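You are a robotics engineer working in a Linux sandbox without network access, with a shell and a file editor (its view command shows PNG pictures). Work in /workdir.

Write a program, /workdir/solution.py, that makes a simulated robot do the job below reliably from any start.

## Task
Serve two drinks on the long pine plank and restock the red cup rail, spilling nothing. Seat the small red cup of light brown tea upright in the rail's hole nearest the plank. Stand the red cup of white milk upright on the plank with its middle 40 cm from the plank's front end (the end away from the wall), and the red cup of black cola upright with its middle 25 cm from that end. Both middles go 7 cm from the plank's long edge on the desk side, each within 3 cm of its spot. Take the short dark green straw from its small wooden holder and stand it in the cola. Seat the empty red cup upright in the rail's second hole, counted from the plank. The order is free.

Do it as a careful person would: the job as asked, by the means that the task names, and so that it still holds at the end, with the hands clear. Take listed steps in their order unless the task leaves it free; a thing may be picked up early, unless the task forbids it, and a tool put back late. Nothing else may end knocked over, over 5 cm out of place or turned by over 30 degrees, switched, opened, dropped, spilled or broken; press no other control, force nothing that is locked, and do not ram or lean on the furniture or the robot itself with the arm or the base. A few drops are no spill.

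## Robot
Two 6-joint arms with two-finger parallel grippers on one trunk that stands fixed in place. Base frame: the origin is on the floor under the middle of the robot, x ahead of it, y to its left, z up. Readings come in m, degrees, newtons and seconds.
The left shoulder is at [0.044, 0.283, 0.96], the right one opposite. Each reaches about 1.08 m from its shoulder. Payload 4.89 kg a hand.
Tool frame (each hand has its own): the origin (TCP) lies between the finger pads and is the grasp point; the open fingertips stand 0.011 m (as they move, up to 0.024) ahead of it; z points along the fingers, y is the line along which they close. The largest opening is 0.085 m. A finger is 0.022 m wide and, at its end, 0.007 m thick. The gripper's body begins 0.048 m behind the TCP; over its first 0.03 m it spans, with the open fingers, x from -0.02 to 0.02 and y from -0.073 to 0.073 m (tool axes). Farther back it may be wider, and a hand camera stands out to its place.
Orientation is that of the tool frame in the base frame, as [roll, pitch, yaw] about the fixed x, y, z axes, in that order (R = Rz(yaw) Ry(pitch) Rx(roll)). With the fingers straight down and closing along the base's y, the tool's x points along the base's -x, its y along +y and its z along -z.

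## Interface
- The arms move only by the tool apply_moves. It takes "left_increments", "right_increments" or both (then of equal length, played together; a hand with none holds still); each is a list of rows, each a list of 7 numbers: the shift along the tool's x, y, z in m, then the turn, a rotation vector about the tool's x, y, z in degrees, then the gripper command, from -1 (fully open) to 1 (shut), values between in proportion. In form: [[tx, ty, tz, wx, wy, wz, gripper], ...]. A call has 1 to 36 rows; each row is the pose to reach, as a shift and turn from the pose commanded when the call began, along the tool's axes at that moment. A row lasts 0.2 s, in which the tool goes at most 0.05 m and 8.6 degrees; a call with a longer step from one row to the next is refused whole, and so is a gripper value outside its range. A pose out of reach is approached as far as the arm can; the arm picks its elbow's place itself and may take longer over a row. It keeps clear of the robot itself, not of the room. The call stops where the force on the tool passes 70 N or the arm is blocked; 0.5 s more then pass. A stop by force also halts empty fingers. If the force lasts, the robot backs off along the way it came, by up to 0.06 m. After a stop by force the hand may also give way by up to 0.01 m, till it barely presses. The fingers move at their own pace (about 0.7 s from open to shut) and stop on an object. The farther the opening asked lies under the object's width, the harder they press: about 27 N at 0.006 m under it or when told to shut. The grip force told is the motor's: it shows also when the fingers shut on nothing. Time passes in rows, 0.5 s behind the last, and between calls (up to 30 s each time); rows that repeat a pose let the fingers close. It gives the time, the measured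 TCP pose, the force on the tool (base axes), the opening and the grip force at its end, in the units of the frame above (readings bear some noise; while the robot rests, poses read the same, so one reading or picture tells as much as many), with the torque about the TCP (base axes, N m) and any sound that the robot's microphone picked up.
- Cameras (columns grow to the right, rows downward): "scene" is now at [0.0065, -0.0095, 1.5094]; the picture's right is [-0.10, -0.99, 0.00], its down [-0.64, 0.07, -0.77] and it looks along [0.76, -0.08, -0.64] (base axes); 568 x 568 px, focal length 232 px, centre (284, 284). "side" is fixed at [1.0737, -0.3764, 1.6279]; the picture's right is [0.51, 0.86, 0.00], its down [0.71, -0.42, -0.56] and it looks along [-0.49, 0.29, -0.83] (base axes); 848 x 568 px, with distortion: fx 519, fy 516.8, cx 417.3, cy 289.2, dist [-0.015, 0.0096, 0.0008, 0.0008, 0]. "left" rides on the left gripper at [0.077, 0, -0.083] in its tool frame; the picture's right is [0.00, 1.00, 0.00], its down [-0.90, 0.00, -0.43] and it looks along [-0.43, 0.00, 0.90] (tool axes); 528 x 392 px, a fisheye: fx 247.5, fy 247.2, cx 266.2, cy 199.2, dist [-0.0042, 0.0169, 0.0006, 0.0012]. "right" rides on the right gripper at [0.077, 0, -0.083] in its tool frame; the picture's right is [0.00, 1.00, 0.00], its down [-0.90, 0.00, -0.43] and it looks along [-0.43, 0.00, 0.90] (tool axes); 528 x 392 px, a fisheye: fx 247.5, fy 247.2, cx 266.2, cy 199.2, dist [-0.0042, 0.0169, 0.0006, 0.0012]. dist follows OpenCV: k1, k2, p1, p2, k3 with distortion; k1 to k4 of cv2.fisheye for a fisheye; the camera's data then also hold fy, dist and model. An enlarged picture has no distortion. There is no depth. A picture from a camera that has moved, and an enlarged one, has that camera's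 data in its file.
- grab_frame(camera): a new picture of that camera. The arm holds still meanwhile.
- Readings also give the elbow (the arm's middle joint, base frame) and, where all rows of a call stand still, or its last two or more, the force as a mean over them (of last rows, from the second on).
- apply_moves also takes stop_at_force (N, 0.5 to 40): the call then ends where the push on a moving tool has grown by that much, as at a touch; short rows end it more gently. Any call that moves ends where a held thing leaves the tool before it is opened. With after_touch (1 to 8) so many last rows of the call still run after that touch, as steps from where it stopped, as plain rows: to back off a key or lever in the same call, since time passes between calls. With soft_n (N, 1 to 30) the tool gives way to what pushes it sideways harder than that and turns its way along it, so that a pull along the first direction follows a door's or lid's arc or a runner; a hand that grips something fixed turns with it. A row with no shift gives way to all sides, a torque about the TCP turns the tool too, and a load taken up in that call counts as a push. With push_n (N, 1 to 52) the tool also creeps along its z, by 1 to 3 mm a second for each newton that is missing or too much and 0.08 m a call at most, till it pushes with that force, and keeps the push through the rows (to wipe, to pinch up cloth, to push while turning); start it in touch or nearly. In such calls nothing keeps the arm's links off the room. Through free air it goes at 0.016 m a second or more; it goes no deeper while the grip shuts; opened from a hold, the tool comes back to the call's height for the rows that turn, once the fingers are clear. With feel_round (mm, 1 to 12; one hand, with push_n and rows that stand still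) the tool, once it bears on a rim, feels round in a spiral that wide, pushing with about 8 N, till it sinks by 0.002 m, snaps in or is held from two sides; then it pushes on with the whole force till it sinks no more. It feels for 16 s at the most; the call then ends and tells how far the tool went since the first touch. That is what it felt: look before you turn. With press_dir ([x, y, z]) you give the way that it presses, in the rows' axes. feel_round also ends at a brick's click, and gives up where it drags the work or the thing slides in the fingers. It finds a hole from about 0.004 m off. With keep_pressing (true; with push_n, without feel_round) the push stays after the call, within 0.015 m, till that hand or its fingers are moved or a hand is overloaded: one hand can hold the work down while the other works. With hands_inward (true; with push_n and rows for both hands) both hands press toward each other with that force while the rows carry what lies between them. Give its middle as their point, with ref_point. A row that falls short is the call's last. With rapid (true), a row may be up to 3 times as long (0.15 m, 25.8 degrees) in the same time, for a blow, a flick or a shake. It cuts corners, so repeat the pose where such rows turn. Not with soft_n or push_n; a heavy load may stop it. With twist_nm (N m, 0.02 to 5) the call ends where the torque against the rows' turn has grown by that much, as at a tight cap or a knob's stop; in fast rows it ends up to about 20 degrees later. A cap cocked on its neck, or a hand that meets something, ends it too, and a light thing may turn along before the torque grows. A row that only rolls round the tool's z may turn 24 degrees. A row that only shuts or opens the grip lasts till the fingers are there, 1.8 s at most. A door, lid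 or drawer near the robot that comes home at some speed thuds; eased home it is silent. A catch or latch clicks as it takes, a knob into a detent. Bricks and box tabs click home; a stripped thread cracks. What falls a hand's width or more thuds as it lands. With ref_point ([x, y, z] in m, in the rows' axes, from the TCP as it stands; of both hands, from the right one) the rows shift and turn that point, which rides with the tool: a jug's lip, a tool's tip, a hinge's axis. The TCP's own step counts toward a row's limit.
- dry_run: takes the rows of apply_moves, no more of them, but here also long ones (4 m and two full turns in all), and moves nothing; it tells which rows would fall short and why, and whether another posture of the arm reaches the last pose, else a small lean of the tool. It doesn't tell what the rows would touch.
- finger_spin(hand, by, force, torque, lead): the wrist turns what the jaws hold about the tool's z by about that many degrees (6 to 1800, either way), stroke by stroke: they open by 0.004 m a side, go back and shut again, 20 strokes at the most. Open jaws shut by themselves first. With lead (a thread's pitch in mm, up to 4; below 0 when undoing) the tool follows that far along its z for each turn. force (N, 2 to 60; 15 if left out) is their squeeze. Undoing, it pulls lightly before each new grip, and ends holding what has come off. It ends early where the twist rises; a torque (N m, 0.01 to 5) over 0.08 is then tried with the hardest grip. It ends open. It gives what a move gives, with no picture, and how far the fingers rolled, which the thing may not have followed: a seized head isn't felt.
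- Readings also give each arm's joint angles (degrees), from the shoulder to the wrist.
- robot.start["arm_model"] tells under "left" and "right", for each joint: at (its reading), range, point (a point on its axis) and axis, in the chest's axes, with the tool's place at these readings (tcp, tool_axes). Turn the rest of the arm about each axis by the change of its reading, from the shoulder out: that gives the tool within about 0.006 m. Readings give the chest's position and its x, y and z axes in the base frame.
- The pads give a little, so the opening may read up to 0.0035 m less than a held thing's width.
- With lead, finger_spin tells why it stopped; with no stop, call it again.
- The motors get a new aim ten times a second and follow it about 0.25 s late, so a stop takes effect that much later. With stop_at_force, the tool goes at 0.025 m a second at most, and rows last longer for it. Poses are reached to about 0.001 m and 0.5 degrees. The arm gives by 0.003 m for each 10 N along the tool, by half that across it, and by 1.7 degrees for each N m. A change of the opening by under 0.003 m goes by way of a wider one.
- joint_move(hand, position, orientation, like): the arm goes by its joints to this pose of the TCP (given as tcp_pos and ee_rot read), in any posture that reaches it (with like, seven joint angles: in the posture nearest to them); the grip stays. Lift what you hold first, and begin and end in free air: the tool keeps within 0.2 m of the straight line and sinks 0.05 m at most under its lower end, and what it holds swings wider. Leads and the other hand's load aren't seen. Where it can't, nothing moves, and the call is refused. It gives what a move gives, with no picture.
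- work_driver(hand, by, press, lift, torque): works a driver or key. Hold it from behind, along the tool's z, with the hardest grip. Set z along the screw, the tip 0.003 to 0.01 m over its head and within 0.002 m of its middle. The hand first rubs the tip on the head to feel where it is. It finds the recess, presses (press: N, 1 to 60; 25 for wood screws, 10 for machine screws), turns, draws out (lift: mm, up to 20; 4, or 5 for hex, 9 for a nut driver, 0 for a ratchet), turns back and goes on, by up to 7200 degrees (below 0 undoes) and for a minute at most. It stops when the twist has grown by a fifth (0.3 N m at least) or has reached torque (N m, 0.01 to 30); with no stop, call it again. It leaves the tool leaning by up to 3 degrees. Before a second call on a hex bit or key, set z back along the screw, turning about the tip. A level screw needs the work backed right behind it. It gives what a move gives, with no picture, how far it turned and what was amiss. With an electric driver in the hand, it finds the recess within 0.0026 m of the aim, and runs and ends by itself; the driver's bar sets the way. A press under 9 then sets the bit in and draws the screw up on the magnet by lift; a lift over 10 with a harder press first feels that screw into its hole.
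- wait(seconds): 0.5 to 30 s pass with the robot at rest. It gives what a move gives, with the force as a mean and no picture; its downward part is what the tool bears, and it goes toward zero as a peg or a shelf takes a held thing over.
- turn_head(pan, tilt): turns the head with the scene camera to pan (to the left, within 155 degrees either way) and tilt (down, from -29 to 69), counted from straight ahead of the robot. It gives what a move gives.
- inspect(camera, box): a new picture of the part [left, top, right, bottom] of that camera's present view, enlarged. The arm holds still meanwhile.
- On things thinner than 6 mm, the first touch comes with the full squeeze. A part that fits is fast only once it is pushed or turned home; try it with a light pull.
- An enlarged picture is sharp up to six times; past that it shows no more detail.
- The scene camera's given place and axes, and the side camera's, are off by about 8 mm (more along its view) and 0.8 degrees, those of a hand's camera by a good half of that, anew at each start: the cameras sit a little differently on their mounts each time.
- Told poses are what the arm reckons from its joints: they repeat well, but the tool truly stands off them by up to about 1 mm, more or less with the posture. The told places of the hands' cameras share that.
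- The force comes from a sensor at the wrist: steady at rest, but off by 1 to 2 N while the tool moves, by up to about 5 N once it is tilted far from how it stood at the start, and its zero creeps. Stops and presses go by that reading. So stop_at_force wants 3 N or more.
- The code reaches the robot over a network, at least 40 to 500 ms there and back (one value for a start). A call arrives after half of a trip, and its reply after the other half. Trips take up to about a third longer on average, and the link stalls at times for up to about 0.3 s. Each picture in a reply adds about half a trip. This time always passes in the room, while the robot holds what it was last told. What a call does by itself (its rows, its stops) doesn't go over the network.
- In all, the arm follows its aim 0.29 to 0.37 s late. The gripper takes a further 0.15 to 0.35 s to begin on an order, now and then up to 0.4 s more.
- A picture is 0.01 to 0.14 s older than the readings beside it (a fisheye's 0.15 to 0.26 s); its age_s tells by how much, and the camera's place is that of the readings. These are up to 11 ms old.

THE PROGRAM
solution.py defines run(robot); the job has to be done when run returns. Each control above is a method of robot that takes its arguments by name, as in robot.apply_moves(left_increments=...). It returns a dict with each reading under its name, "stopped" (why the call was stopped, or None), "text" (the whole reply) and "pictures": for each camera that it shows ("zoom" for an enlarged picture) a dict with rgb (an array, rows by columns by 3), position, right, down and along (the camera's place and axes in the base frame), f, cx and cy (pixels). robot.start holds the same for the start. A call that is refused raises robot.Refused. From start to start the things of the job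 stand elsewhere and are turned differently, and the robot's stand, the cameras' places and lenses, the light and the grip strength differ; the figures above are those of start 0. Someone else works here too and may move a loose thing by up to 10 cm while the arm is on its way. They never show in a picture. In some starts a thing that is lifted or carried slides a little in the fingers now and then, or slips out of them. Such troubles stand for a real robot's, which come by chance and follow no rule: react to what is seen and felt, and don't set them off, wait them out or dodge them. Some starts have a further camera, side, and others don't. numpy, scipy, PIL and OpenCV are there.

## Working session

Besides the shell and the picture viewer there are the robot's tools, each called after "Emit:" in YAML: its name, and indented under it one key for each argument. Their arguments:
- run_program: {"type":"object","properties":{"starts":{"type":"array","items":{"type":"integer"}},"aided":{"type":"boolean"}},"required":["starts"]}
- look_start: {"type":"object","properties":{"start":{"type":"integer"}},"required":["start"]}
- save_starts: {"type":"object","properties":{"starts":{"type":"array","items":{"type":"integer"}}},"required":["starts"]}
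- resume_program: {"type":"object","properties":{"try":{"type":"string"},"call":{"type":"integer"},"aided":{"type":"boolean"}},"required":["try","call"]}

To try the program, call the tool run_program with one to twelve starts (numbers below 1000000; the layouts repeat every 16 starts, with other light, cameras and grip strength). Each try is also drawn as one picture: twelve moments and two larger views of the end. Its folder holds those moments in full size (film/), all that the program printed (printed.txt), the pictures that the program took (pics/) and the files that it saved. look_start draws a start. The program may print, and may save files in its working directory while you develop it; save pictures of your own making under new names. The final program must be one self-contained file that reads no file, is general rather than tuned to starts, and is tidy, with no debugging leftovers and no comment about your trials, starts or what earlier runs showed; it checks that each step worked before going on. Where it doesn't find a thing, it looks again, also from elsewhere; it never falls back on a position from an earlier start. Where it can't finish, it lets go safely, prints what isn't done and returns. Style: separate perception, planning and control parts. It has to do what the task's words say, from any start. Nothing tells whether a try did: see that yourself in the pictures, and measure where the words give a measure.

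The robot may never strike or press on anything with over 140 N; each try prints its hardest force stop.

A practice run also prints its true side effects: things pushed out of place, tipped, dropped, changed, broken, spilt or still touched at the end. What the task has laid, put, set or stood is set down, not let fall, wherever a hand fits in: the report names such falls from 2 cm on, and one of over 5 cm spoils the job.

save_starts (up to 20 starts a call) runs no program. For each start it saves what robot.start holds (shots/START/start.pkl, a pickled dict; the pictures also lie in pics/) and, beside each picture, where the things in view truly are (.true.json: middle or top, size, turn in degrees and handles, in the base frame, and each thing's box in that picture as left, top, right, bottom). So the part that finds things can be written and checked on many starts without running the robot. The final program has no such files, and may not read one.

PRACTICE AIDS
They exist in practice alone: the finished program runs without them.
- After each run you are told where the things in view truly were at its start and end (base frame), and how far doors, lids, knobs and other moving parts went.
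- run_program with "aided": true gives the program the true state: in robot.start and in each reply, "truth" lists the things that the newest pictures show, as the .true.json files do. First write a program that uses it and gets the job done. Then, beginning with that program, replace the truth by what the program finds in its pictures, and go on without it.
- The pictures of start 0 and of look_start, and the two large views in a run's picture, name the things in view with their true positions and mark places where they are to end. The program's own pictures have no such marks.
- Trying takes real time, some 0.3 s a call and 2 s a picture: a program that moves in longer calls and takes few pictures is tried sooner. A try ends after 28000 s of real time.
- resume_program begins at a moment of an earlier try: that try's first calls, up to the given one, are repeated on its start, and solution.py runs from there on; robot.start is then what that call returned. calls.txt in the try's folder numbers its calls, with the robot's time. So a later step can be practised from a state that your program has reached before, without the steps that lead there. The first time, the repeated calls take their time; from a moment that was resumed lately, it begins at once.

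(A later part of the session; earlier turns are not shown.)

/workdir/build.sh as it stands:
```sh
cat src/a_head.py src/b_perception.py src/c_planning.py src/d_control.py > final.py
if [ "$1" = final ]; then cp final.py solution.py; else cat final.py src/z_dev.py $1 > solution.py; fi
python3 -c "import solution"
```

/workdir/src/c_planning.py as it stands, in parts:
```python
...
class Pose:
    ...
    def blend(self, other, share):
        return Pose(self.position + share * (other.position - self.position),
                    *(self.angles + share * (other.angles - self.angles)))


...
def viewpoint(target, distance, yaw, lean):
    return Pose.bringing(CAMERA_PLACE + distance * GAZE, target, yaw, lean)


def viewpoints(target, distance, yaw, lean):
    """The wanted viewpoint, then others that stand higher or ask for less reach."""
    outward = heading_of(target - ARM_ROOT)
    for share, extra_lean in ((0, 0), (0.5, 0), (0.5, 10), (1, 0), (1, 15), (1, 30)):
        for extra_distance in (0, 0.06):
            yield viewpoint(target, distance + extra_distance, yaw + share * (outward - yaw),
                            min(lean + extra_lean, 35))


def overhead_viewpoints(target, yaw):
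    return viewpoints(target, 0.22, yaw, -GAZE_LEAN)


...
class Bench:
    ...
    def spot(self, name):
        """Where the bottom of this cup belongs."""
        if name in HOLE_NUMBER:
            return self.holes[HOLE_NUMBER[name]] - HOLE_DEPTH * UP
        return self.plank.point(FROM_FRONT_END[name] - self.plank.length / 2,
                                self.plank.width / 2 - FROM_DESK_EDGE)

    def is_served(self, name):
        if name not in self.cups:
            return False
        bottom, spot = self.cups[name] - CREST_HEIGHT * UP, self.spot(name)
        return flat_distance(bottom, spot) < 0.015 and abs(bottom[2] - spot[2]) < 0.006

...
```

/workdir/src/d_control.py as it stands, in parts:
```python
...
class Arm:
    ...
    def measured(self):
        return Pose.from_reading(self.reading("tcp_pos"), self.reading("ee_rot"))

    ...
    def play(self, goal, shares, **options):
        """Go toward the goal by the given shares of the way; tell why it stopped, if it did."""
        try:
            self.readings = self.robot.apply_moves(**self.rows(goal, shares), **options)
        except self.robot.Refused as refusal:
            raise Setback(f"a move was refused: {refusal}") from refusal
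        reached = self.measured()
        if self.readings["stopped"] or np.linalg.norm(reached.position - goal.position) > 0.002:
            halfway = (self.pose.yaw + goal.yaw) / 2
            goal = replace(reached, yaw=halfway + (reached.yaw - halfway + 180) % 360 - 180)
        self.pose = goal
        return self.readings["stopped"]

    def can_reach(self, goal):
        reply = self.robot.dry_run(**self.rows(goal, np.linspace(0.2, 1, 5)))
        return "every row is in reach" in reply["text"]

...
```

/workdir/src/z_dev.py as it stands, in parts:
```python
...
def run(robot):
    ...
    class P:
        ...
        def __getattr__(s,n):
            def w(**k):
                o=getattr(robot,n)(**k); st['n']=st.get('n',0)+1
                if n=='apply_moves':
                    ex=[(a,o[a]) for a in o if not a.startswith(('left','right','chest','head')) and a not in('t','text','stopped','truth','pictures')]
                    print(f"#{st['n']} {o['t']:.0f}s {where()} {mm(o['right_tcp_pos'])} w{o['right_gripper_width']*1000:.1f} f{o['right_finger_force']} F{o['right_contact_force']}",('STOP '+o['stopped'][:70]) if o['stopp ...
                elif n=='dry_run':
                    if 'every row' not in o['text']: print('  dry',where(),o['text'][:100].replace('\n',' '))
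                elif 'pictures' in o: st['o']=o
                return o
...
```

```bash
cd /workdir && cut -c1-150 runs/011_start0/trace.txt | grep -v '^  pic' | grep -vE '^#.*>move ' | head -90; grep EXTRA runs/011_start0/trace.txt | sed 's/.*EXTRA//' | head -3; wc -l src/*
```

```text
#1 4s move (501.0 -317.6 1033.7) w85.3 f0.1 F[0.3, -0.8, -0.4]  
    calibrate_mount (1.0 2.3 2.1 -13.4 1.4 3.9) 0.15 [6, 7, 7, 5, 7, 4]
    find_plank (801.5 -230.5 806.5) 0.01 0.1394
    contents_of empty(725.9 7.1 799.1)
    contents_of milk(569.0 -21.9 825.7)
    contents_of cola(563.0 66.4 825.4)
    contents_of tea(600.6 -274.0 857.2)
    find_bar (690.5 187.2 788.4 666.4 172.7 788.4)
    find_bar (671.3 169.7 788.4 670.2 204.2 788.4)
    find_bar (700.0 172.9 788.4 664.9 175.8 788.4)
    find_bar (691.0 194.6 788.4 667.2 171.5 788.4)
    locate_straw 3 (671.1 175.3 827.2) (671.1 175.4 757.2) tilt 0.1
    contents_of tea(600.8 -273.9 857.1)
#68 101s serve_cup>take_cup>set_opening (601.0 -215.9 979.4) w72.5 f0.2 F[0.1, 0.3, -0.7]  
    find_held_rim (0.0 -0.7 2.0)
#74 110s serve_cup>take_cup>set_opening (601.3 -274.2 854.7) w45.6 f10.2 F[0.3, -0.2, 0.6]  
    find_held_rim (0.0 0.0 0.5)
    find_held_rim (0.0 0.8 -0.5)
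#82 124s serve_cup>put_cup>feel_down (567.6 -115.2 821.6) w45.6 f10.0 F[0.0, -0.1, 0.1] STOP stopped in row 23 (right hand): the force on the tool cha
    find_held_rim (-0.8 0.8 -0.5)
#84 127s serve_cup>put_cup>set_opening (567.6 -115.1 821.6) w71.9 f0.1 F[-0.3, -0.2, -0.3]  
    contents_of tea(567.6 -114.4 825.7)
    contents_of milk(569.0 -21.8 825.6)
    find_held_rim (0.0 -0.8 1.0)
#101 151s serve_cup>take_cup>set_opening (568.8 -22.2 821.7) w45.0 f7.4 F[0.6, -0.6, 0.4]  
    find_held_rim (0.0 0.0 0.0)
    find_held_rim (-0.8 0.0 0.0)
#108 165s serve_cup>put_cup>feel_down (901.5 -230.7 854.6) w45.0 f7.3 F[0.1, -0.6, -0.3] STOP stopped in row 20 (right hand): the force on the tool ch
    find_held_rim (-0.8 0.8 -0.5)
#110 167s serve_cup>put_cup>set_opening (901.6 -230.7 854.6) w72.5 f0.0 F[0.7, -0.7, -0.8]  
  dry sight_cup>identify>first_in_reach>can_reach right hand would fall short: row 5 (row 5: joint 3 at its end (1 is at the shoulder); short by 0.01 
  dry sight_cup>identify>first_in_reach>can_reach right hand would fall short: row 4, 5 (row 4: joint 3 at its end (1 is at the shoulder); short by 0.
  dry sight_cup>identify>first_in_reach>can_reach right hand would fall short: row 3, 4, 5 (row 3: joint 3 at its end (1 is at the shoulder); short by
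  dry sight_cup>identify>first_in_reach>can_reach right hand would fall short: row 3, 4, 5 (row 3: joint 3 at its end (1 is at the shoulder); short by
  dry sight_cup>identify>first_in_reach>can_reach right hand would fall short: row 5 (row 5: joint 3 at its end (1 is at the shoulder); short by 0.023
  dry sight_cup>identify>first_in_reach>can_reach right hand would fall short: row 4, 5 (row 4: joint 3 at its end (1 is at the shoulder); short by 0.
  dry sight_cup>identify>first_in_reach>can_reach right hand would fall short: row 3, 4, 5 (row 3: joint 3 at its end (1 is at the shoulder); short by
  dry sight_cup>identify>first_in_reach>can_reach right hand would fall short: row 3, 4, 5 (row 3: joint 3 at its end (1 is at the shoulder); short by
    contents_of milk(901.6 -230.7 855.7)
    contents_of cola(562.6 66.4 825.8)
    find_held_rim (0.0 0.0 -0.5)
#136 196s serve_cup>take_cup>set_opening (562.8 66.3 822.4) w45.3 f6.8 F[0.7, -0.2, 1.8]  
    find_held_rim (-0.8 0.8 -2.0)
    find_held_rim (0.0 0.0 -1.0)
#143 210s serve_cup>put_cup>feel_down (753.3 -230.4 855.7) w45.0 f6.6 F[0.3, -0.1, 0.0] STOP stopped in row 22 (right hand): the force on the tool cha
    find_held_rim (0.0 0.0 -0.5)
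#145 212s serve_cup>put_cup>set_opening (753.4 -230.4 855.7) w72.5 f0.0 F[0.9, -0.2, -0.6]  
    contents_of cola(753.1 -230.3 855.7)
    contents_of empty(726.2 7.2 799.2)
    find_held_rim (0.0 -0.7 1.5)
#166 241s serve_cup>take_cup>set_opening (726.3 7.4 796.7) w45.3 f5.9 F[0.2, -0.4, 2.1]  
    find_held_rim (0.0 0.0 0.0)
    find_held_rim (0.0 0.8 -1.5)
#174 256s serve_cup>put_cup>feel_down (569.0 -22.3 821.7) w45.3 f6.7 F[0.7, -0.2, 0.8] STOP stopped in row 23 (right hand): the force on the tool chan
    find_held_rim (-0.8 1.5 -2.0)
#176 258s serve_cup>put_cup>set_opening (569.0 -22.3 821.7) w72.5 f0.0 F[1.0, -0.1, 0.6]  
    contents_of empty(568.7 -22.1 822.2)
    contents_of cola(753.1 -230.3 855.9)
    find_bar (696.4 199.0 779.2 670.2 174.3 779.2)
    find_bar (671.1 174.5 779.2 667.7 211.7 779.2)
    find_bar (707.7 170.0 779.2 670.5 175.7 779.2)
    find_bar (695.9 198.5 779.2 670.8 174.7 779.2)
    locate_straw 3 (671.2 175.3 827.4) (671.2 175.4 757.4) tilt 0.1
#202 295s serve_straw>set_opening (679.8 182.6 897.5) w23.6 f0.1 F[0.9, 0.0, -0.2]  
#206 304s serve_straw>set_opening (668.2 171.6 831.2) w5.9 f25.3 F[0.7, 0.0, 0.2]  
    find_held_foot (0.7 -0.7 -2.5)
#212 316s serve_straw>set_opening (748.7 -233.8 887.7) w18.0 f0.1 F[0.8, 0.4, -0.6]  
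#216 323s serve_straw>check>straw_is_in_cola>set_opening (770.4 -225.5 970.0) w72.5 f0.0 F[0.7, 0.2, -0.8]  
    find_bar (747.4 -231.8 852.5 748.4 -254.9 852.5)
    straw_shows_in True
    contents_of tea(567.3 -114.4 825.7)
  dry sight_cup>identify>first_in_reach>can_reach right hand would fall short: row 5 (row 5: joint 3 at its end (1 is at the shoulder); short by 0.007
  dry sight_cup>identify>first_in_reach>can_reach right hand would fall short: row 5 (row 5: joint 3 at its end (1 is at the shoulder); short by 0.033
  dry sight_cup>identify>first_in_reach>can_reach right hand would fall short: row 5 (row 5: joint 3 at its end (1 is at the shoulder); short by 0.076
  dry sight_cup>identify>first_in_reach>can_reach right hand would fall short: row 4, 5 (row 4: joint 3 at its end (1 is at the shoulder); short by 0.
  dry sight_cup>identify>first_in_reach>can_reach right hand would fall short: row 5 (row 5: joint 3 at its end (1 is at the shoulder); short by 0.018
  dry sight_cup>identify>first_in_reach>can_reach right hand would fall short: row 5 (row 5: joint 3 at its end (1 is at the shoulder); short by 0.036
  dry sight_cup>identify>first_in_reach>can_reach right hand would fall short: row 4, 5 (row 4: joint 3 at its end (1 is at the shoulder); short by 0.
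  dry sight_cup>identify>first_in_reach>can_reach right hand would fall short: row 4, 5 (row 4: joint 3 at its end (1 is at the shoulder); short by 0.
    contents_of milk(901.8 -230.6 855.7)
    contents_of cola(753.0 -230.3 855.8)
    contents_of empty(568.8 -22.2 822.3)
    find_bar (746.6 -232.2 855.8 746.9 -254.8 855.8)
    straw_shows_in True
All done.
 [('stopped in row 23 (right hand)', "the force on the tool changed by as much as was asked; the commanded pose now lies on the row's line, as far along as the tool got")]
 [('stopped in row 20 (right hand)', "the force on the tool changed by as much as was asked; the commanded pose now lies on the row's line, as far along as the tool got")]
 [('stopped in row 22 (right hand)', "the force on the tool changed by as much as was asked; the commanded pose now lies on the row's line, as far along as the tool got")]
   60 src/a_head.py
  421 src/b_perception.py
  220 src/c_planning.py
  436 src/d_control.py
  229 src/p1.py
   41 src/z_dev.py
 1407 total
```

View /workdir/runs/011_start0/film.png

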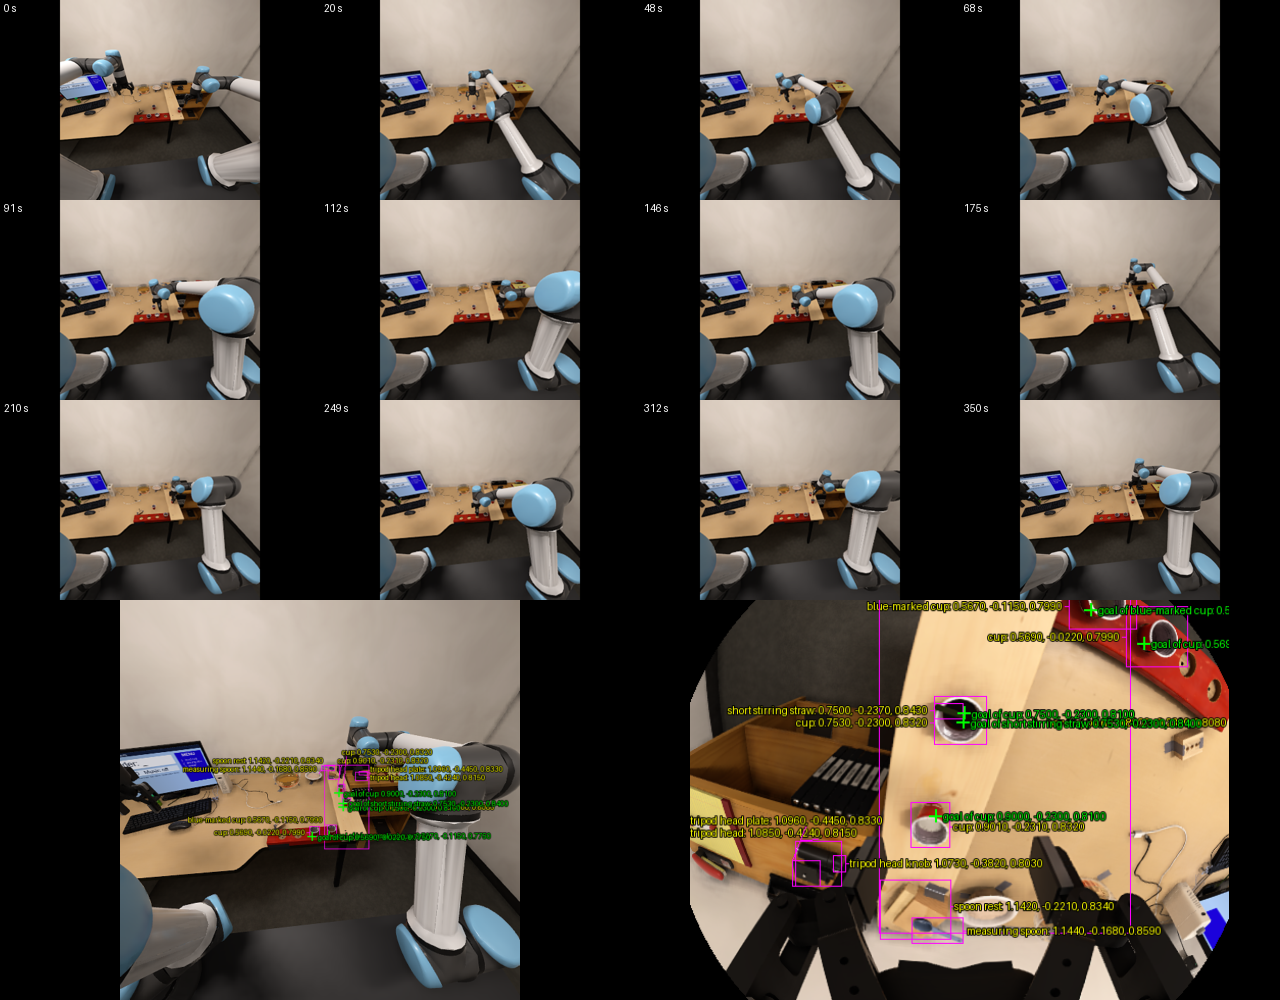

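```bash
cd /workdir && cat > ed.py <<'E'
def sub(f,a,b):
    f={'h':'src/a_head.py','p':'src/b_perception.py','l':'src/c_planning.py','c':'src/d_control.py','z':'src/z_dev.py'}.get(f,f)
    s=open(f).read(); assert s.count(a)==1,(s.count(a),a); open(f,'w').write(s.replace(a,b))
def between(f,a,b,new):
    f={'h':'src/a_head.py','p':'src/b_perception.py','l':'src/c_planning.py','c':'src/d_control.py','z':'src/z_dev.py'}.get(f,f)
    s=open(f).read(); i=s.index(a); j=s.index(b,i+1) if b else len(s); open(f,'w').write(s[:i]+new+s[j:])
E
python3 - <<'E'
from ed import *
between('c','        reached = self.measured()','    def can_reach','''        reached, stopped = self.measured(), self.readings["stopped"]
        if stopped and "on the row's line" in stopped:
            way = goal.position - self.pose.position
            goal = self.pose.blend(goal, (reached.position - self.pose.position) @ way
                                   / max(way @ way, 1e-6))
        elif stopped or np.linalg.norm(reached.position - goal.position) > 0.0012:
            halfway = (self.pose.yaw + goal.yaw) / 2
            goal = replace(reached, yaw=halfway + (reached.yaw - halfway + 180) % 360 - 180)
        self.pose = goal
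        return stopped

''')
between('l','    for share, extra_lean in','def overhead_viewpoints','''    concessions = (0, 0), (0.5, 5), (1, 12), (1, 22), (1, 35)
    for extra_distance, (share, extra_lean) in product((0, 0.06), concessions):
        yield viewpoint(target, distance + extra_distance, yaw + share * (outward - yaw),
                        min(lean + extra_lean, 35))


''')
sub('l','abs(bottom[2] - spot[2]) < 0.006','abs(bottom[2] - spot[2]) < 0.009')
sub('z',"('left','right','chest','head')","('left','right','chest','head','stopped')")
E
sh build.sh
```

```text
(no output)
```

Emit:
run_program:
  starts: [100,101,102,103,104,105,106,107,108,109,110,111]

```text
start 100: the program ran to its end; ended at 404 s after 239 calls; force stops 0; side effects: none; picture: runs/012_start100/film.png
truly, at the start (base frame, m): blue-marked cup middle [0.61, -0.164, 0.832], turned -146.0 degrees; fourth cup rail hole top [0.567, -0.065, 0.775], turned -90.0 degrees; cup middle [0.569, 0.028, 0.799], turned 10.0 degrees; serving plank top [0.8, -0.18, 0.808], turned -90.0 degrees; cup middle [0.563, 0.116, 0.799], turned -40.0 degrees; short stirring straw middle [0.671, 0.225, 0.791], turned -50.0 degrees; cup middle [0.743, 0.069, 0.774], turned -86.0 degrees; third cup rail hole top [0.569, 0.028, 0.775], turned -90.0 degrees; straw holder middle [0.668, 0.229, 0.764], turned -50.0 degrees
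truly, at the end (base frame, m): blue-marked cup middle [0.567, -0.066, 0.799], turned -145.0 degrees; fourth cup rail hole top [0.567, -0.065, 0.775], turned -90.0 degrees; cup middle [0.901, -0.181, 0.832], turned 11.0 degrees; serving plank top [0.8, -0.18, 0.808], turned -90.0 degrees; cup middle [0.75, -0.181, 0.832], turned -39.0 degrees; short stirring straw middle [0.749, -0.18, 0.847], turned -51.0 degrees; cup middle [0.569, 0.027, 0.799], turned -86.0 degrees; third cup rail hole top [0.569, 0.028, 0.775], turned -90.0 degrees; tripod head knob middle [1.073, -0.332, 0.803], turned to 0.0 degrees (shut 0.0, open 270.0); measuring spoon middle [1.144, -0.118, 0.859], turned 86.0 degrees; spoon rest middle [1.142, -0.171, 0.834], turned -106.0 degrees; tripod head middle [1.085, -0.374, 0.815], turned -94.0 degrees; tripod head plate middle [1.096, -0.395, 0.833], turned to 0.0 degrees (shut 0.0, open 180.0)
truly, parts that move: tripod head plate turns from 0 (shut) to 180 (open) degrees: 0 at the start, 0 to 0 on the way, 0 at the end; hole punch lever turns from 0 (shut) to 20 (open) degrees: -0 at the start, -0 to -0 on the way, -0 at the end; tripod head knob turns from 0 (shut) to 270 (open) degrees: 0 at the start, 0 to 0 on the way, 0 at the end; binder cover turns from 0 (shut) to 175 (open) degrees: -0 at the start, -0 to -0 on the way, -0 at the end
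All done.

start 101: the program ran to its end; ended at 381 s after 223 calls; force stops 0; side effects: none; picture: runs/012_start101/film.png
truly, at the start (base frame, m): blue-marked cup middle [0.603, -0.192, 0.832], turned 4.0 degrees; fourth cup rail hole top [0.517, -0.115, 0.775], turned -90.0 degrees; cup middle [0.519, -0.022, 0.799], turned 10.0 degrees; serving plank top [0.75, -0.23, 0.808], turned -90.0 degrees; cup middle [0.513, 0.066, 0.799], turned -40.0 degrees; short stirring straw middle [0.621, 0.175, 0.791], turned -50.0 degrees; cup middle [0.73, 0.02, 0.774], turned -90.0 degrees; third cup rail hole top [0.519, -0.022, 0.775], turned -90.0 degrees; straw holder middle [0.618, 0.179, 0.764], turned -50.0 degrees; usb connector middle [0.838, 0.203, 0.755], turned -74.0 degrees; barrel connector middle [0.842, 0.248, 0.755], turned -115.0 degrees
truly, at the end (base frame, m): blue-marked cup middle [0.517, -0.115, 0.799], turned 5.0 degrees; fourth cup rail hole top [0.517, -0.115, 0.775], turned -90.0 degrees; cup middle [0.851, -0.23, 0.832], turned 11.0 degrees; serving plank top [0.75, -0.23, 0.808], turned -90.0 degrees; cup middle [0.701, -0.231, 0.832], turned -39.0 degrees; short stirring straw middle [0.701, -0.23, 0.847], turned -52.0 degrees; cup middle [0.518, -0.023, 0.799], turned -90.0 degrees; third cup rail hole top [0.519, -0.022, 0.775], turned -90.0 degrees; tripod head knob middle [1.023, -0.382, 0.803], turned to 0.0 degrees (shut 0.0, open 270.0); measuring spoon middle [1.094, -0.169, 0.859], turned 86.0 degrees; spoon rest middle [1.092, -0.221, 0.834], turned -107.0 degrees; tripod head middle [1.035, -0.424, 0.815], turned -94.0 degrees; tripod head plate middle [1.046, -0.445, 0.833], turned to 0.0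 degrees (shut 0.0, open 180.0)
truly, parts that move: tripod head knob turns from 0 (shut) to 270 (open) degrees: 0 at the start, 0 to 0 on the way, 0 at the end; tripod head plate turns from 0 (shut) to 180 (open) degrees: 0 at the start, 0 to 0 on the way, 0 at the end; hole punch lever turns from 0 (shut) to 20 (open) degrees: -0 at the start, -0 to -0 on the way, -0 at the end
All done.

start 102: the program ran to its end; ended at 427 s after 261 calls; force stops 0; side effects: none; picture: runs/012_start102/film.png
truly, at the start (base frame, m): blue-marked cup middle [0.649, -0.205, 0.832], turned -102.0 degrees; fourth cup rail hole top [0.567, -0.065, 0.775], turned -90.0 degrees; cup middle [0.569, 0.028, 0.799], turned 10.0 degrees; serving plank top [0.8, -0.18, 0.808], turned -90.0 degrees; cup middle [0.563, 0.116, 0.799], turned -40.0 degrees; short stirring straw middle [0.671, 0.225, 0.791], turned -50.0 degrees; cup middle [0.752, 0.087, 0.774], turned 172.0 degrees; third cup rail hole top [0.569, 0.028, 0.775], turned -90.0 degrees; straw holder middle [0.668, 0.229, 0.764], turned -50.0 degrees; barrel connector middle [0.892, 0.298, 0.755], turned -115.0 degrees; usb connector middle [0.888, 0.253, 0.755], turned -74.0 degrees
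truly, at the end (base frame, m): blue-marked cup middle [0.567, -0.066, 0.799], turned -102.0 degrees; fourth cup rail hole top [0.567, -0.065, 0.775], turned -90.0 degrees; cup middle [0.901, -0.181, 0.832], turned 11.0 degrees; serving plank top [0.8, -0.18, 0.808], turned -90.0 degrees; cup middle [0.751, -0.182, 0.832], turned -39.0 degrees; short stirring straw middle [0.745, -0.186, 0.843], turned -52.0 degrees; cup middle [0.569, 0.027, 0.799], turned 171.0 degrees; third cup rail hole top [0.569, 0.028, 0.775], turned -90.0 degrees; tripod head knob middle [1.073, -0.332, 0.803], turned to 0.0 degrees (shut 0.0, open 270.0); measuring spoon middle [1.144, -0.119, 0.859], turned 86.0 degrees; spoon rest middle [1.142, -0.171, 0.834], turned -107.0 degrees; tripod head middle [1.085, -0.374, 0.815], turned -94.0 degrees; tripod head plate middle [1.096, -0.395, 0.833], turned to 0.0 degrees (shut 0.0, open 180.0)
truly, parts that move: tripod head knob turns from 0 (shut) to 270 (open) degrees: 0 at the start, 0 to 0 on the way, 0 at the end; tripod head plate turns from 0 (shut) to 180 (open) degrees: 0 at the start, 0 to 0 on the way, 0 at the end; hole punch lever turns from 0 (shut) to 20 (open) degrees: -0 at the start, -0 to -0 on the way, -0 at the end
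Looking again: the views of the rail and the plank do not agree.
All done.

start 103: the program ran to its end; ended at 331 s after 229 calls; force stops 0; side effects: none; picture: runs/012_start103/film.png
truly, at the start (base frame, m): blue-marked cup middle [0.653, -0.19, 0.832], turned -112.0 degrees; fourth cup rail hole top [0.567, -0.115, 0.775], turned -90.0 degrees; cup middle [0.569, -0.022, 0.799], turned 10.0 degrees; serving plank top [0.8, -0.23, 0.808], turned -90.0 degrees; cup middle [0.563, 0.066, 0.799], turned -40.0 degrees; short stirring straw middle [0.671, 0.175, 0.791], turned -50.0 degrees; cup middle [0.731, 0.019, 0.774], turned -23.0 degrees; third cup rail hole top [0.569, -0.022, 0.775], turned -90.0 degrees; straw holder middle [0.668, 0.179, 0.764], turned -50.0 degrees
truly, at the end (base frame, m): blue-marked cup middle [0.567, -0.116, 0.799], turned -112.0 degrees; fourth cup rail hole top [0.567, -0.115, 0.775], turned -90.0 degrees; cup middle [0.901, -0.231, 0.832], turned 13.0 degrees; serving plank top [0.8, -0.23, 0.808], turned -90.0 degrees; cup middle [0.751, -0.231, 0.832], turned -39.0 degrees; short stirring straw middle [0.75, -0.231, 0.847], turned -49.0 degrees; cup middle [0.569, -0.024, 0.799], turned -22.0 degrees; third cup rail hole top [0.569, -0.022, 0.775], turned -90.0 degrees; tripod head knob middle [1.073, -0.382, 0.803], turned to 0.0 degrees (shut 0.0, open 270.0); measuring spoon middle [1.144, -0.169, 0.859], turned 86.0 degrees; spoon rest middle [1.142, -0.221, 0.834], turned -107.0 degrees; tripod head middle [1.085, -0.424, 0.815], turned -94.0 degrees; tripod head plate middle [1.096, -0.445, 0.833], turned to 0.0 degrees (shut 0.0, open 180.0)
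truly, parts that move: tripod head knob turns from 0 (shut) to 270 (open) degrees: 0 at the start, 0 to 0 on the way, 0 at the end; tripod head plate turns from 0 (shut) to 180 (open) degrees: 0 at the start, 0 to 0 on the way, 0 at the end; hole punch lever turns from 0 (shut) to 20 (open) degrees: -0 at the start, -0 to -0 on the way, -0 at the end; binder cover turns from 0 (shut) to 175 (open) degrees: -0 at the start, -0 to -0 on the way, -0 at the end
All done.

start 104: the program ran to its end; ended at 390 s after 258 calls; force stops 0; side effects: none; picture: runs/012_start104/film.png
truly, at the start (base frame, m): blue-marked cup middle [0.633, -0.154, 0.832], turned 148.0 degrees; fourth cup rail hole top [0.567, -0.065, 0.775], turned -90.0 degrees; cup middle [0.569, 0.028, 0.799], turned 10.0 degrees; serving plank top [0.8, -0.18, 0.808], turned -90.0 degrees; cup middle [0.563, 0.116, 0.799], turned -40.0 degrees; short stirring straw middle [0.671, 0.225, 0.791], turned -50.0 degrees; cup middle [0.72, 0.084, 0.774], turned -58.0 degrees; third cup rail hole top [0.569, 0.028, 0.775], turned -90.0 degrees; straw holder middle [0.668, 0.229, 0.764], turned -50.0 degrees
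truly, at the end (base frame, m): blue-marked cup middle [0.567, -0.066, 0.799], turned 148.0 degrees; fourth cup rail hole top [0.567, -0.065, 0.775], turned -90.0 degrees; cup middle [0.901, -0.18, 0.832], turned 11.0 degrees; serving plank top [0.8, -0.18, 0.808], turned -90.0 degrees; cup middle [0.751, -0.181, 0.832], turned -40.0 degrees; short stirring straw middle [0.749, -0.18, 0.847], turned -51.0 degrees; cup middle [0.568, 0.027, 0.799], turned -58.0 degrees; third cup rail hole top [0.569, 0.028, 0.775], turned -90.0 degrees; tripod head knob middle [1.073, -0.332, 0.803], turned to 0.0 degrees (shut 0.0, open 270.0); measuring spoon middle [1.144, -0.119, 0.859], turned 86.0 degrees; spoon rest middle [1.142, -0.171, 0.834], turned -107.0 degrees; tripod head middle [1.085, -0.374, 0.815], turned -94.0 degrees; tripod head plate middle [1.096, -0.395, 0.833], turned to 0.0 degrees (shut 0.0, open 180.0)
truly, parts that move: tripod head plate turns from 0 (shut) to 180 (open) degrees: 0 at the start, 0 to 0 on the way, 0 at the end; hole punch lever turns from 0 (shut) to 20 (open) degrees: -0 at the start, -0 to -0 on the way, -0 at the end; tripod head knob turns from 0 (shut) to 270 (open) degrees: 0 at the start, 0 to 0 on the way, 0 at the end; binder cover turns from 0 (shut) to 175 (open) degrees: -0 at the start, -0 to -0 on the way, -0 at the end
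All done.

start 105: the program ran to its end; ended at 358 s after 244 calls; force stops 0; side effects: none; picture: runs/012_start105/film.png
truly, at the start (base frame, m): blue-marked cup middle [0.537, -0.159, 0.832], turned -142.0 degrees; fourth cup rail hole top [0.467, -0.015, 0.775], turned -90.0 degrees; cup middle [0.469, 0.078, 0.799], turned 10.0 degrees; serving plank top [0.7, -0.13, 0.808], turned -90.0 degrees; cup middle [0.463, 0.166, 0.799], turned -40.0 degrees; short stirring straw middle [0.571, 0.275, 0.791], turned -50.0 degrees; cup middle [0.694, 0.112, 0.774], turned -129.0 degrees; third cup rail hole top [0.469, 0.078, 0.775], turned -90.0 degrees; straw holder middle [0.568, 0.279, 0.764], turned -50.0 degrees; usb connector middle [0.788, 0.303, 0.755], turned -74.0 degrees; tripod head knob middle [0.973, -0.282, 0.803], turned to 0.0 degrees (shut 0.0, open 270.0); barrel connector middle [0.792, 0.348, 0.755], turned -115.0 degrees
truly, at the end (base frame, m): blue-marked cup middle [0.467, -0.015, 0.799], turned -141.0 degrees; fourth cup rail hole top [0.467, -0.015, 0.775], turned -90.0 degrees; cup middle [0.802, -0.131, 0.832], turned 11.0 degrees; serving plank top [0.7, -0.13, 0.808], turned -90.0 degrees; cup middle [0.652, -0.13, 0.832], turned -39.0 degrees; short stirring straw middle [0.652, -0.13, 0.847], turned -36.0 degrees; cup middle [0.469, 0.076, 0.799], turned -129.0 degrees; third cup rail hole top [0.469, 0.078, 0.775], turned -90.0 degrees; tripod head knob middle [0.973, -0.282, 0.803], turned to 0.0 degrees (shut 0.0, open 270.0); measuring spoon middle [1.044, -0.069, 0.859], turned 86.0 degrees; spoon rest middle [1.042, -0.121, 0.834], turned -107.0 degrees; tripod head middle [0.985, -0.324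, 0.815], turned -94.0 degrees; tripod head plate middle [0.996, -0.345, 0.833], turned to 0.0 degrees (shut 0.0, open 180.0)
truly, parts that move: tripod head knob turns from 0 (shut) to 270 (open) degrees: 0 at the start, 0 to 0 on the way, 0 at the end; tripod head plate turns from 0 (shut) to 180 (open) degrees: 0 at the start, 0 to 0 on the way, 0 at the end; hole punch lever turns from 0 (shut) to 20 (open) degrees: -0 at the start, -0 to -0 on the way, -0 at the end
All done.

start 106: the program ran to its end; ended at 327 s after 227 calls; force stops 0; side effects: none; picture: runs/012_start106/film.png
truly, at the start (base frame, m): blue-marked cup middle [0.603, -0.131, 0.832], turned 95.0 degrees; fourth cup rail hole top [0.517, -0.065, 0.775], turned -90.0 degrees; cup middle [0.519, 0.028, 0.799], turned 10.0 degrees; serving plank top [0.75, -0.18, 0.808], turned -90.0 degrees; cup middle [0.513, 0.116, 0.799], turned -40.0 degrees; short stirring straw middle [0.621, 0.225, 0.791], turned -50.0 degrees; cup middle [0.752, 0.062, 0.774], turned 93.0 degrees; third cup rail hole top [0.519, 0.028, 0.775], turned -90.0 degrees; straw holder middle [0.618, 0.229, 0.764], turned -50.0 degrees; usb connector middle [0.838, 0.253, 0.755], turned -74.0 degrees
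truly, at the end (base frame, m): blue-marked cup middle [0.517, -0.065, 0.799], turned 94.0 degrees; fourth cup rail hole top [0.517, -0.065, 0.775], turned -90.0 degrees; cup middle [0.852, -0.181, 0.832], turned 12.0 degrees; serving plank top [0.75, -0.18, 0.808], turned -90.0 degrees; cup middle [0.701, -0.181, 0.832], turned -39.0 degrees; short stirring straw middle [0.701, -0.181, 0.847], turned -54.0 degrees; cup middle [0.519, 0.027, 0.799], turned 90.0 degrees; third cup rail hole top [0.519, 0.028, 0.775], turned -90.0 degrees; tripod head knob middle [1.023, -0.332, 0.803], turned to 0.0 degrees (shut 0.0, open 270.0); measuring spoon middle [1.094, -0.119, 0.859], turned 86.0 degrees; spoon rest middle [1.092, -0.171, 0.834], turned -107.0 degrees; tripod head middle [1.035, -0.374, 0.815], turned -94.0 degrees; tripod head plate middle [1.046, -0.395, 0.833], turned to 0.0 degrees (shut 0.0, open 180.0)
truly, parts that move: tripod head knob turns from 0 (shut) to 270 (open) degrees: 0 at the start, 0 to 0 on the way, 0 at the end; tripod head plate turns from 0 (shut) to 180 (open) degrees: 0 at the start, 0 to 0 on the way, 0 at the end; hole punch lever turns from 0 (shut) to 20 (open) degrees: -0 at the start, -0 to -0 on the way, -0 at the end
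All done.

start 107: the program ran to its end; ended at 356 s after 221 calls; force stops 0; side effects: none; picture: runs/012_start107/film.png
truly, at the start (base frame, m): blue-marked cup middle [0.552, -0.151, 0.832], turned 0.0 degrees; fourth cup rail hole top [0.467, -0.065, 0.775], turned -90.0 degrees; cup middle [0.469, 0.028, 0.799], turned 10.0 degrees; serving plank top [0.7, -0.18, 0.808], turned -90.0 degrees; cup middle [0.463, 0.116, 0.799], turned -40.0 degrees; short stirring straw middle [0.571, 0.225, 0.791], turned -50.0 degrees; cup middle [0.626, 0.055, 0.774], turned 26.0 degrees; third cup rail hole top [0.469, 0.028, 0.775], turned -90.0 degrees; straw holder middle [0.568, 0.229, 0.764], turned -50.0 degrees; usb connector middle [0.788, 0.253, 0.755], turned -74.0 degrees; barrel connector middle [0.792, 0.298, 0.755], turned -115.0 degrees
truly, at the end (base frame, m): blue-marked cup middle [0.467, -0.065, 0.799], turned 0.0 degrees; fourth cup rail hole top [0.467, -0.065, 0.775], turned -90.0 degrees; cup middle [0.801, -0.182, 0.832], turned 13.0 degrees; serving plank top [0.7, -0.18, 0.808], turned -90.0 degrees; cup middle [0.651, -0.181, 0.832], turned -40.0 degrees; short stirring straw middle [0.651, -0.18, 0.847], turned -51.0 degrees; cup middle [0.468, 0.027, 0.799], turned 26.0 degrees; third cup rail hole top [0.469, 0.028, 0.775], turned -90.0 degrees; tripod head knob middle [0.973, -0.332, 0.803], turned to 0.0 degrees (shut 0.0, open 270.0); measuring spoon middle [1.044, -0.119, 0.859], turned 86.0 degrees; spoon rest middle [1.042, -0.171, 0.834], turned -107.0 degrees; tripod head middle [0.985, -0.374, 0.815], turned -94.0 degrees; tripod head plate middle [0.996, -0.395, 0.833], turned to 0.0 degrees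 (shut 0.0, open 180.0)
truly, parts that move: tripod head knob turns from 0 (shut) to 270 (open) degrees: 0 at the start, 0 to 0 on the way, 0 at the end; tripod head plate turns from 0 (shut) to 180 (open) degrees: 0 at the start, 0 to 0 on the way, 0 at the end; hole punch lever turns from 0 (shut) to 20 (open) degrees: -0 at the start, -0 to -0 on the way, -0 at the end
All done.

start 108: the program ran to its end; ended at 887 s after 959 calls; force stops 0; side effects: cup broken; picture: runs/012_start108/film.png
truly, at the start (base frame, m): blue-marked cup middle [0.587, -0.209, 0.832], turned -142.0 degrees; fourth cup rail hole top [0.517, -0.065, 0.775], turned -90.0 degrees; cup middle [0.519, 0.028, 0.799], turned 10.0 degrees; serving plank top [0.75, -0.18, 0.808], turned -90.0 degrees; cup middle [0.513, 0.116, 0.799], turned -40.0 degrees; short stirring straw middle [0.621, 0.225, 0.791], turned -50.0 degrees; cup middle [0.68, 0.082, 0.774], turned 46.0 degrees; third cup rail hole top [0.519, 0.028, 0.775], turned -90.0 degrees; straw holder middle [0.618, 0.229, 0.764], turned -50.0 degrees
truly, at the end (base frame, m): blue-marked cup middle [0.517, -0.066, 0.799], turned -142.0 degrees; fourth cup rail hole top [0.517, -0.065, 0.775], turned -90.0 degrees; cup middle [0.851, -0.18, 0.832], turned 11.0 degrees; serving plank top [0.75, -0.18, 0.808], turned -90.0 degrees; cup middle [0.512, 0.116, 0.799], turned -39.0 degrees; short stirring straw middle [0.621, 0.225, 0.791], turned -50.0 degrees; cup middle [0.518, 0.027, 0.799], turned 46.0 degrees; third cup rail hole top [0.519, 0.028, 0.775], turned -90.0 degrees; straw holder middle [0.618, 0.229, 0.764], turned -50.0 degrees
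truly, parts that move: tripod head knob turns from 0 (shut) to 270 (open) degrees: 0 at the start, 0 to 0 on the way, 0 at the end; tripod head plate turns from 0 (shut) to 180 (open) degrees: 0 at the start, 0 to 0 on the way, 0 at the end; hole punch lever turns from 0 (shut) to 20 (open) degrees: -0 at the start, -0 to -0 on the way, -0 at the end
#127 186s serve_cup>take_cup>set_opening (511.9 116.8 819.9) w43.5 f0.1 F[-0.1, 0.2, 0.1] STOP stopped in row 3 (right hand): the held thing left the 
Setback: the fingers found no hold on the cola cup.
Setback: the cola cup is not standing anywhere in view.
Setback: the cola cup is not standing anywhere in view.
Setback: the cola cup is not standing anywhere in view.
Setback: the cola cup is not standing anywhere in view.
Setback: the cola cup is not standing anywhere in view.
Setback: the cola cup is not standing anywhere in view.
Setback: the cola cup is not standing anywhere in view.
Setback: the cola cup is not standing anywhere in view.
Setback: the cola cup is not standing anywhere in view.
Setback: the cola cup is not standing anywhere in view.
Setback: the cola cup is not standing anywhere in view.
Setback: the cola cup is not standing anywhere in view.
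Setback: the cola cup is not standing anywhere in view.
Setback: the cola cup is not standing anywhere in view.
Not done: cola, straw.

start 109: the program ran to its end; ended at 318 s after 236 calls; force stops 0; side effects: none; picture: runs/012_start109/film.png
truly, at the start (base frame, m): blue-marked cup middle [0.637, -0.209, 0.832], turned -142.0 degrees; fourth cup rail hole top [0.567, -0.065, 0.775], turned -90.0 degrees; cup middle [0.569, 0.028, 0.799], turned 10.0 degrees; serving plank top [0.8, -0.18, 0.808], turned -90.0 degrees; cup middle [0.563, 0.116, 0.799], turned -40.0 degrees; short stirring straw middle [0.671, 0.225, 0.791], turned -50.0 degrees; cup middle [0.754, 0.083, 0.774], turned -79.0 degrees; third cup rail hole top [0.569, 0.028, 0.775], turned -90.0 degrees; straw holder middle [0.668, 0.229, 0.764], turned -50.0 degrees
truly, at the end (base frame, m): blue-marked cup middle [0.567, -0.066, 0.799], turned -142.0 degrees; fourth cup rail hole top [0.567, -0.065, 0.775], turned -90.0 degrees; cup middle [0.901, -0.181, 0.832], turned 11.0 degrees; serving plank top [0.8, -0.18, 0.808], turned -90.0 degrees; cup middle [0.751, -0.181, 0.832], turned -40.0 degrees; short stirring straw middle [0.75, -0.18, 0.847], turned -52.0 degrees; cup middle [0.569, 0.027, 0.799], turned -79.0 degrees; third cup rail hole top [0.569, 0.028, 0.775], turned -90.0 degrees; tripod head knob middle [1.073, -0.332, 0.803], turned to 0.0 degrees (shut 0.0, open 270.0); measuring spoon middle [1.144, -0.119, 0.859], turned 86.0 degrees; spoon rest middle [1.142, -0.171, 0.834], turned -107.0 degrees; tripod head middle [1.085, -0.374, 0.815], turned -94.0 degrees; tripod head plate middle [1.096, -0.395, 0.833], turned to 0.0 degrees (shut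 0.0, open 180.0)
truly, parts that move: tripod head plate turns from 0 (shut) to 180 (open) degrees: 0 at the start, 0 to 0 on the way, 0 at the end; hole punch lever turns from 0 (shut) to 20 (open) degrees: -0 at the start, -0 to -0 on the way, -0 at the end; tripod head knob turns from 0 (shut) to 270 (open) degrees: 0 at the start, 0 to 0 on the way, 0 at the end; binder cover turns from 0 (shut) to 175 (open) degrees: -0 at the start, -0 to -0 on the way, -0 at the end
All done.

start 110: the program ran to its end; ended at 343 s after 221 calls; force stops 0; side effects: none; picture: runs/012_start110/film.png
truly, at the start (base frame, m): blue-marked cup middle [0.581, -0.221, 0.832], turned -115.0 degrees; fourth cup rail hole top [0.517, -0.065, 0.775], turned -90.0 degrees; cup middle [0.519, 0.028, 0.799], turned 10.0 degrees; serving plank top [0.75, -0.18, 0.808], turned -90.0 degrees; cup middle [0.513, 0.116, 0.799], turned -40.0 degrees; short stirring straw middle [0.621, 0.225, 0.791], turned -50.0 degrees; cup middle [0.716, 0.062, 0.774], turned -23.0 degrees; third cup rail hole top [0.519, 0.028, 0.775], turned -90.0 degrees; straw holder middle [0.618, 0.229, 0.764], turned -50.0 degrees; usb connector middle [0.838, 0.253, 0.755], turned -74.0 degrees; barrel connector middle [0.842, 0.298, 0.755], turned -115.0 degrees
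truly, at the end (base frame, m): blue-marked cup middle [0.517, -0.066, 0.799], turned -116.0 degrees; fourth cup rail hole top [0.517, -0.065, 0.775], turned -90.0 degrees; cup middle [0.851, -0.181, 0.832], turned 11.0 degrees; serving plank top [0.75, -0.18, 0.808], turned -90.0 degrees; cup middle [0.701, -0.181, 0.832], turned -39.0 degrees; short stirring straw middle [0.701, -0.182, 0.847], turned -54.0 degrees; cup middle [0.518, 0.027, 0.799], turned -22.0 degrees; third cup rail hole top [0.519, 0.028, 0.775], turned -90.0 degrees; tripod head knob middle [1.023, -0.332, 0.803], turned to 0.0 degrees (shut 0.0, open 270.0); measuring spoon middle [1.094, -0.119, 0.859], turned 86.0 degrees; spoon rest middle [1.092, -0.171, 0.834], turned -107.0 degrees; tripod head middle [1.035, -0.374, 0.815], turned -94.0 degrees; tripod head plate middle [1.046, -0.395, 0.833], turned to 0.0 degrees (shut 0.0, open 180.0)
truly, parts that move: tripod head knob turns from 0 (shut) to 270 (open) degrees: 0 at the start, 0 to 0 on the way, 0 at the end; tripod head plate turns from 0 (shut) to 180 (open) degrees: 0 at the start, 0 to 0 on the way, 0 at the end; hole punch lever turns from 0 (shut) to 20 (open) degrees: -0 at the start, -0 to -0 on the way, -0 at the end
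All done.

start 111: the program ran to its end; ended at 1110 s after 1106 calls; force stops 0; side effects: cup broken; cup broken; picture: runs/012_start111/film.png
truly, at the start (base frame, m): blue-marked cup middle [0.542, -0.143, 0.832], turned 74.0 degrees; fourth cup rail hole top [0.467, -0.065, 0.775], turned -90.0 degrees; cup middle [0.469, 0.028, 0.799], turned 10.0 degrees; serving plank top [0.7, -0.18, 0.808], turned -90.0 degrees; cup middle [0.463, 0.116, 0.799], turned -40.0 degrees; short stirring straw middle [0.571, 0.225, 0.791], turned -50.0 degrees; cup middle [0.68, 0.07, 0.774], turned -90.0 degrees; third cup rail hole top [0.469, 0.028, 0.775], turned -90.0 degrees; straw holder middle [0.568, 0.229, 0.764], turned -50.0 degrees; usb connector middle [0.788, 0.253, 0.755], turned -74.0 degrees; barrel connector middle [0.792, 0.298, 0.755], turned -115.0 degrees
truly, at the end (base frame, m): blue-marked cup middle [0.467, -0.066, 0.799], turned 74.0 degrees; fourth cup rail hole top [0.467, -0.065, 0.775], turned -90.0 degrees; cup middle [0.468, 0.028, 0.799], turned 12.0 degrees; serving plank top [0.7, -0.18, 0.808], turned -90.0 degrees; cup middle [0.652, -0.18, 0.832], turned -39.0 degrees; short stirring straw middle [0.651, -0.18, 0.847], turned -57.0 degrees; cup middle [0.68, 0.07, 0.774], turned -90.0 degrees; third cup rail hole top [0.469, 0.028, 0.775], turned -90.0 degrees; tripod head knob middle [0.973, -0.332, 0.803], turned to 0.0 degrees (shut 0.0, open 270.0); measuring spoon middle [1.044, -0.119, 0.859], turned 86.0 degrees; spoon rest middle [1.042, -0.171, 0.834], turned -107.0 degrees; tripod head middle [0.985, -0.374, 0.815], turned -94.0 degrees; tripod head plate middle [0.996, -0.395, 0.833], turned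 to 0.0 degrees (shut 0.0, open 180.0)
truly, parts that move: tripod head knob turns from 0 (shut) to 270 (open) degrees: 0 at the start, 0 to 0 on the way, 0 at the end; tripod head plate turns from 0 (shut) to 180 (open) degrees: 0 at the start, 0 to 0 on the way, 0 at the end
#98 138s serve_cup>take_cup>set_opening (468.4 28.2 820.6) w43.6 f0.0 F[-0.3, 0.6, 0.1] STOP stopped in row 3 (right hand): the held thing left the to
Setback: the milk cup is no longer seen in the hand.
Setback: the milk cup is not standing anywhere in view.
Setback: the milk cup is not standing anywhere in view.
Setback: the milk cup is not standing anywhere in view.
Setback: the milk cup is not standing anywhere in view.
#311 312s serve_cup>take_cup>set_opening (462.3 116.6 821.3) w44.0 f2.1 F[-0.1, 0.1, 1.8] STOP stopped in row 3 (right hand): the held thing left the 
Setback: the cola cup is no longer seen in the hand.
Setback: the hole does not look free.
Setback: the hole does not look free.
Setback: the hole does not look free.
Setback: the hole does not look free.
Setback: the hole does not look free.
Setback: the milk cup is not standing anywhere in view.
Setback: the milk cup is not standing anywhere in view.
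Setback: the milk cup is not standing anywhere in view.
Setback: the milk cup is not standing anywhere in view.
Setback: the milk cup is not standing anywhere in view.
Setback: the hole does not look free.
Setback: the hole does not look free.
Setback: the hole does not look free.
Setback: the hole does not look free.
Setback: the hole does not look free.
Setback: the milk cup is not standing anywhere in view.
Setback: the milk cup is not standing anywhere in view.
Setback: the milk cup is not standing anywhere in view.
Setback: the milk cup is not standing anywhere in view.
Setback: the milk cup is not standing anywhere in view.
Setback: the hole does not look free.
Setback: the hole does not look free.
Setback: the hole does not look free.
Setback: the hole does not look free.
Setback: the hole does not look free.
Not done: milk, empty.
```

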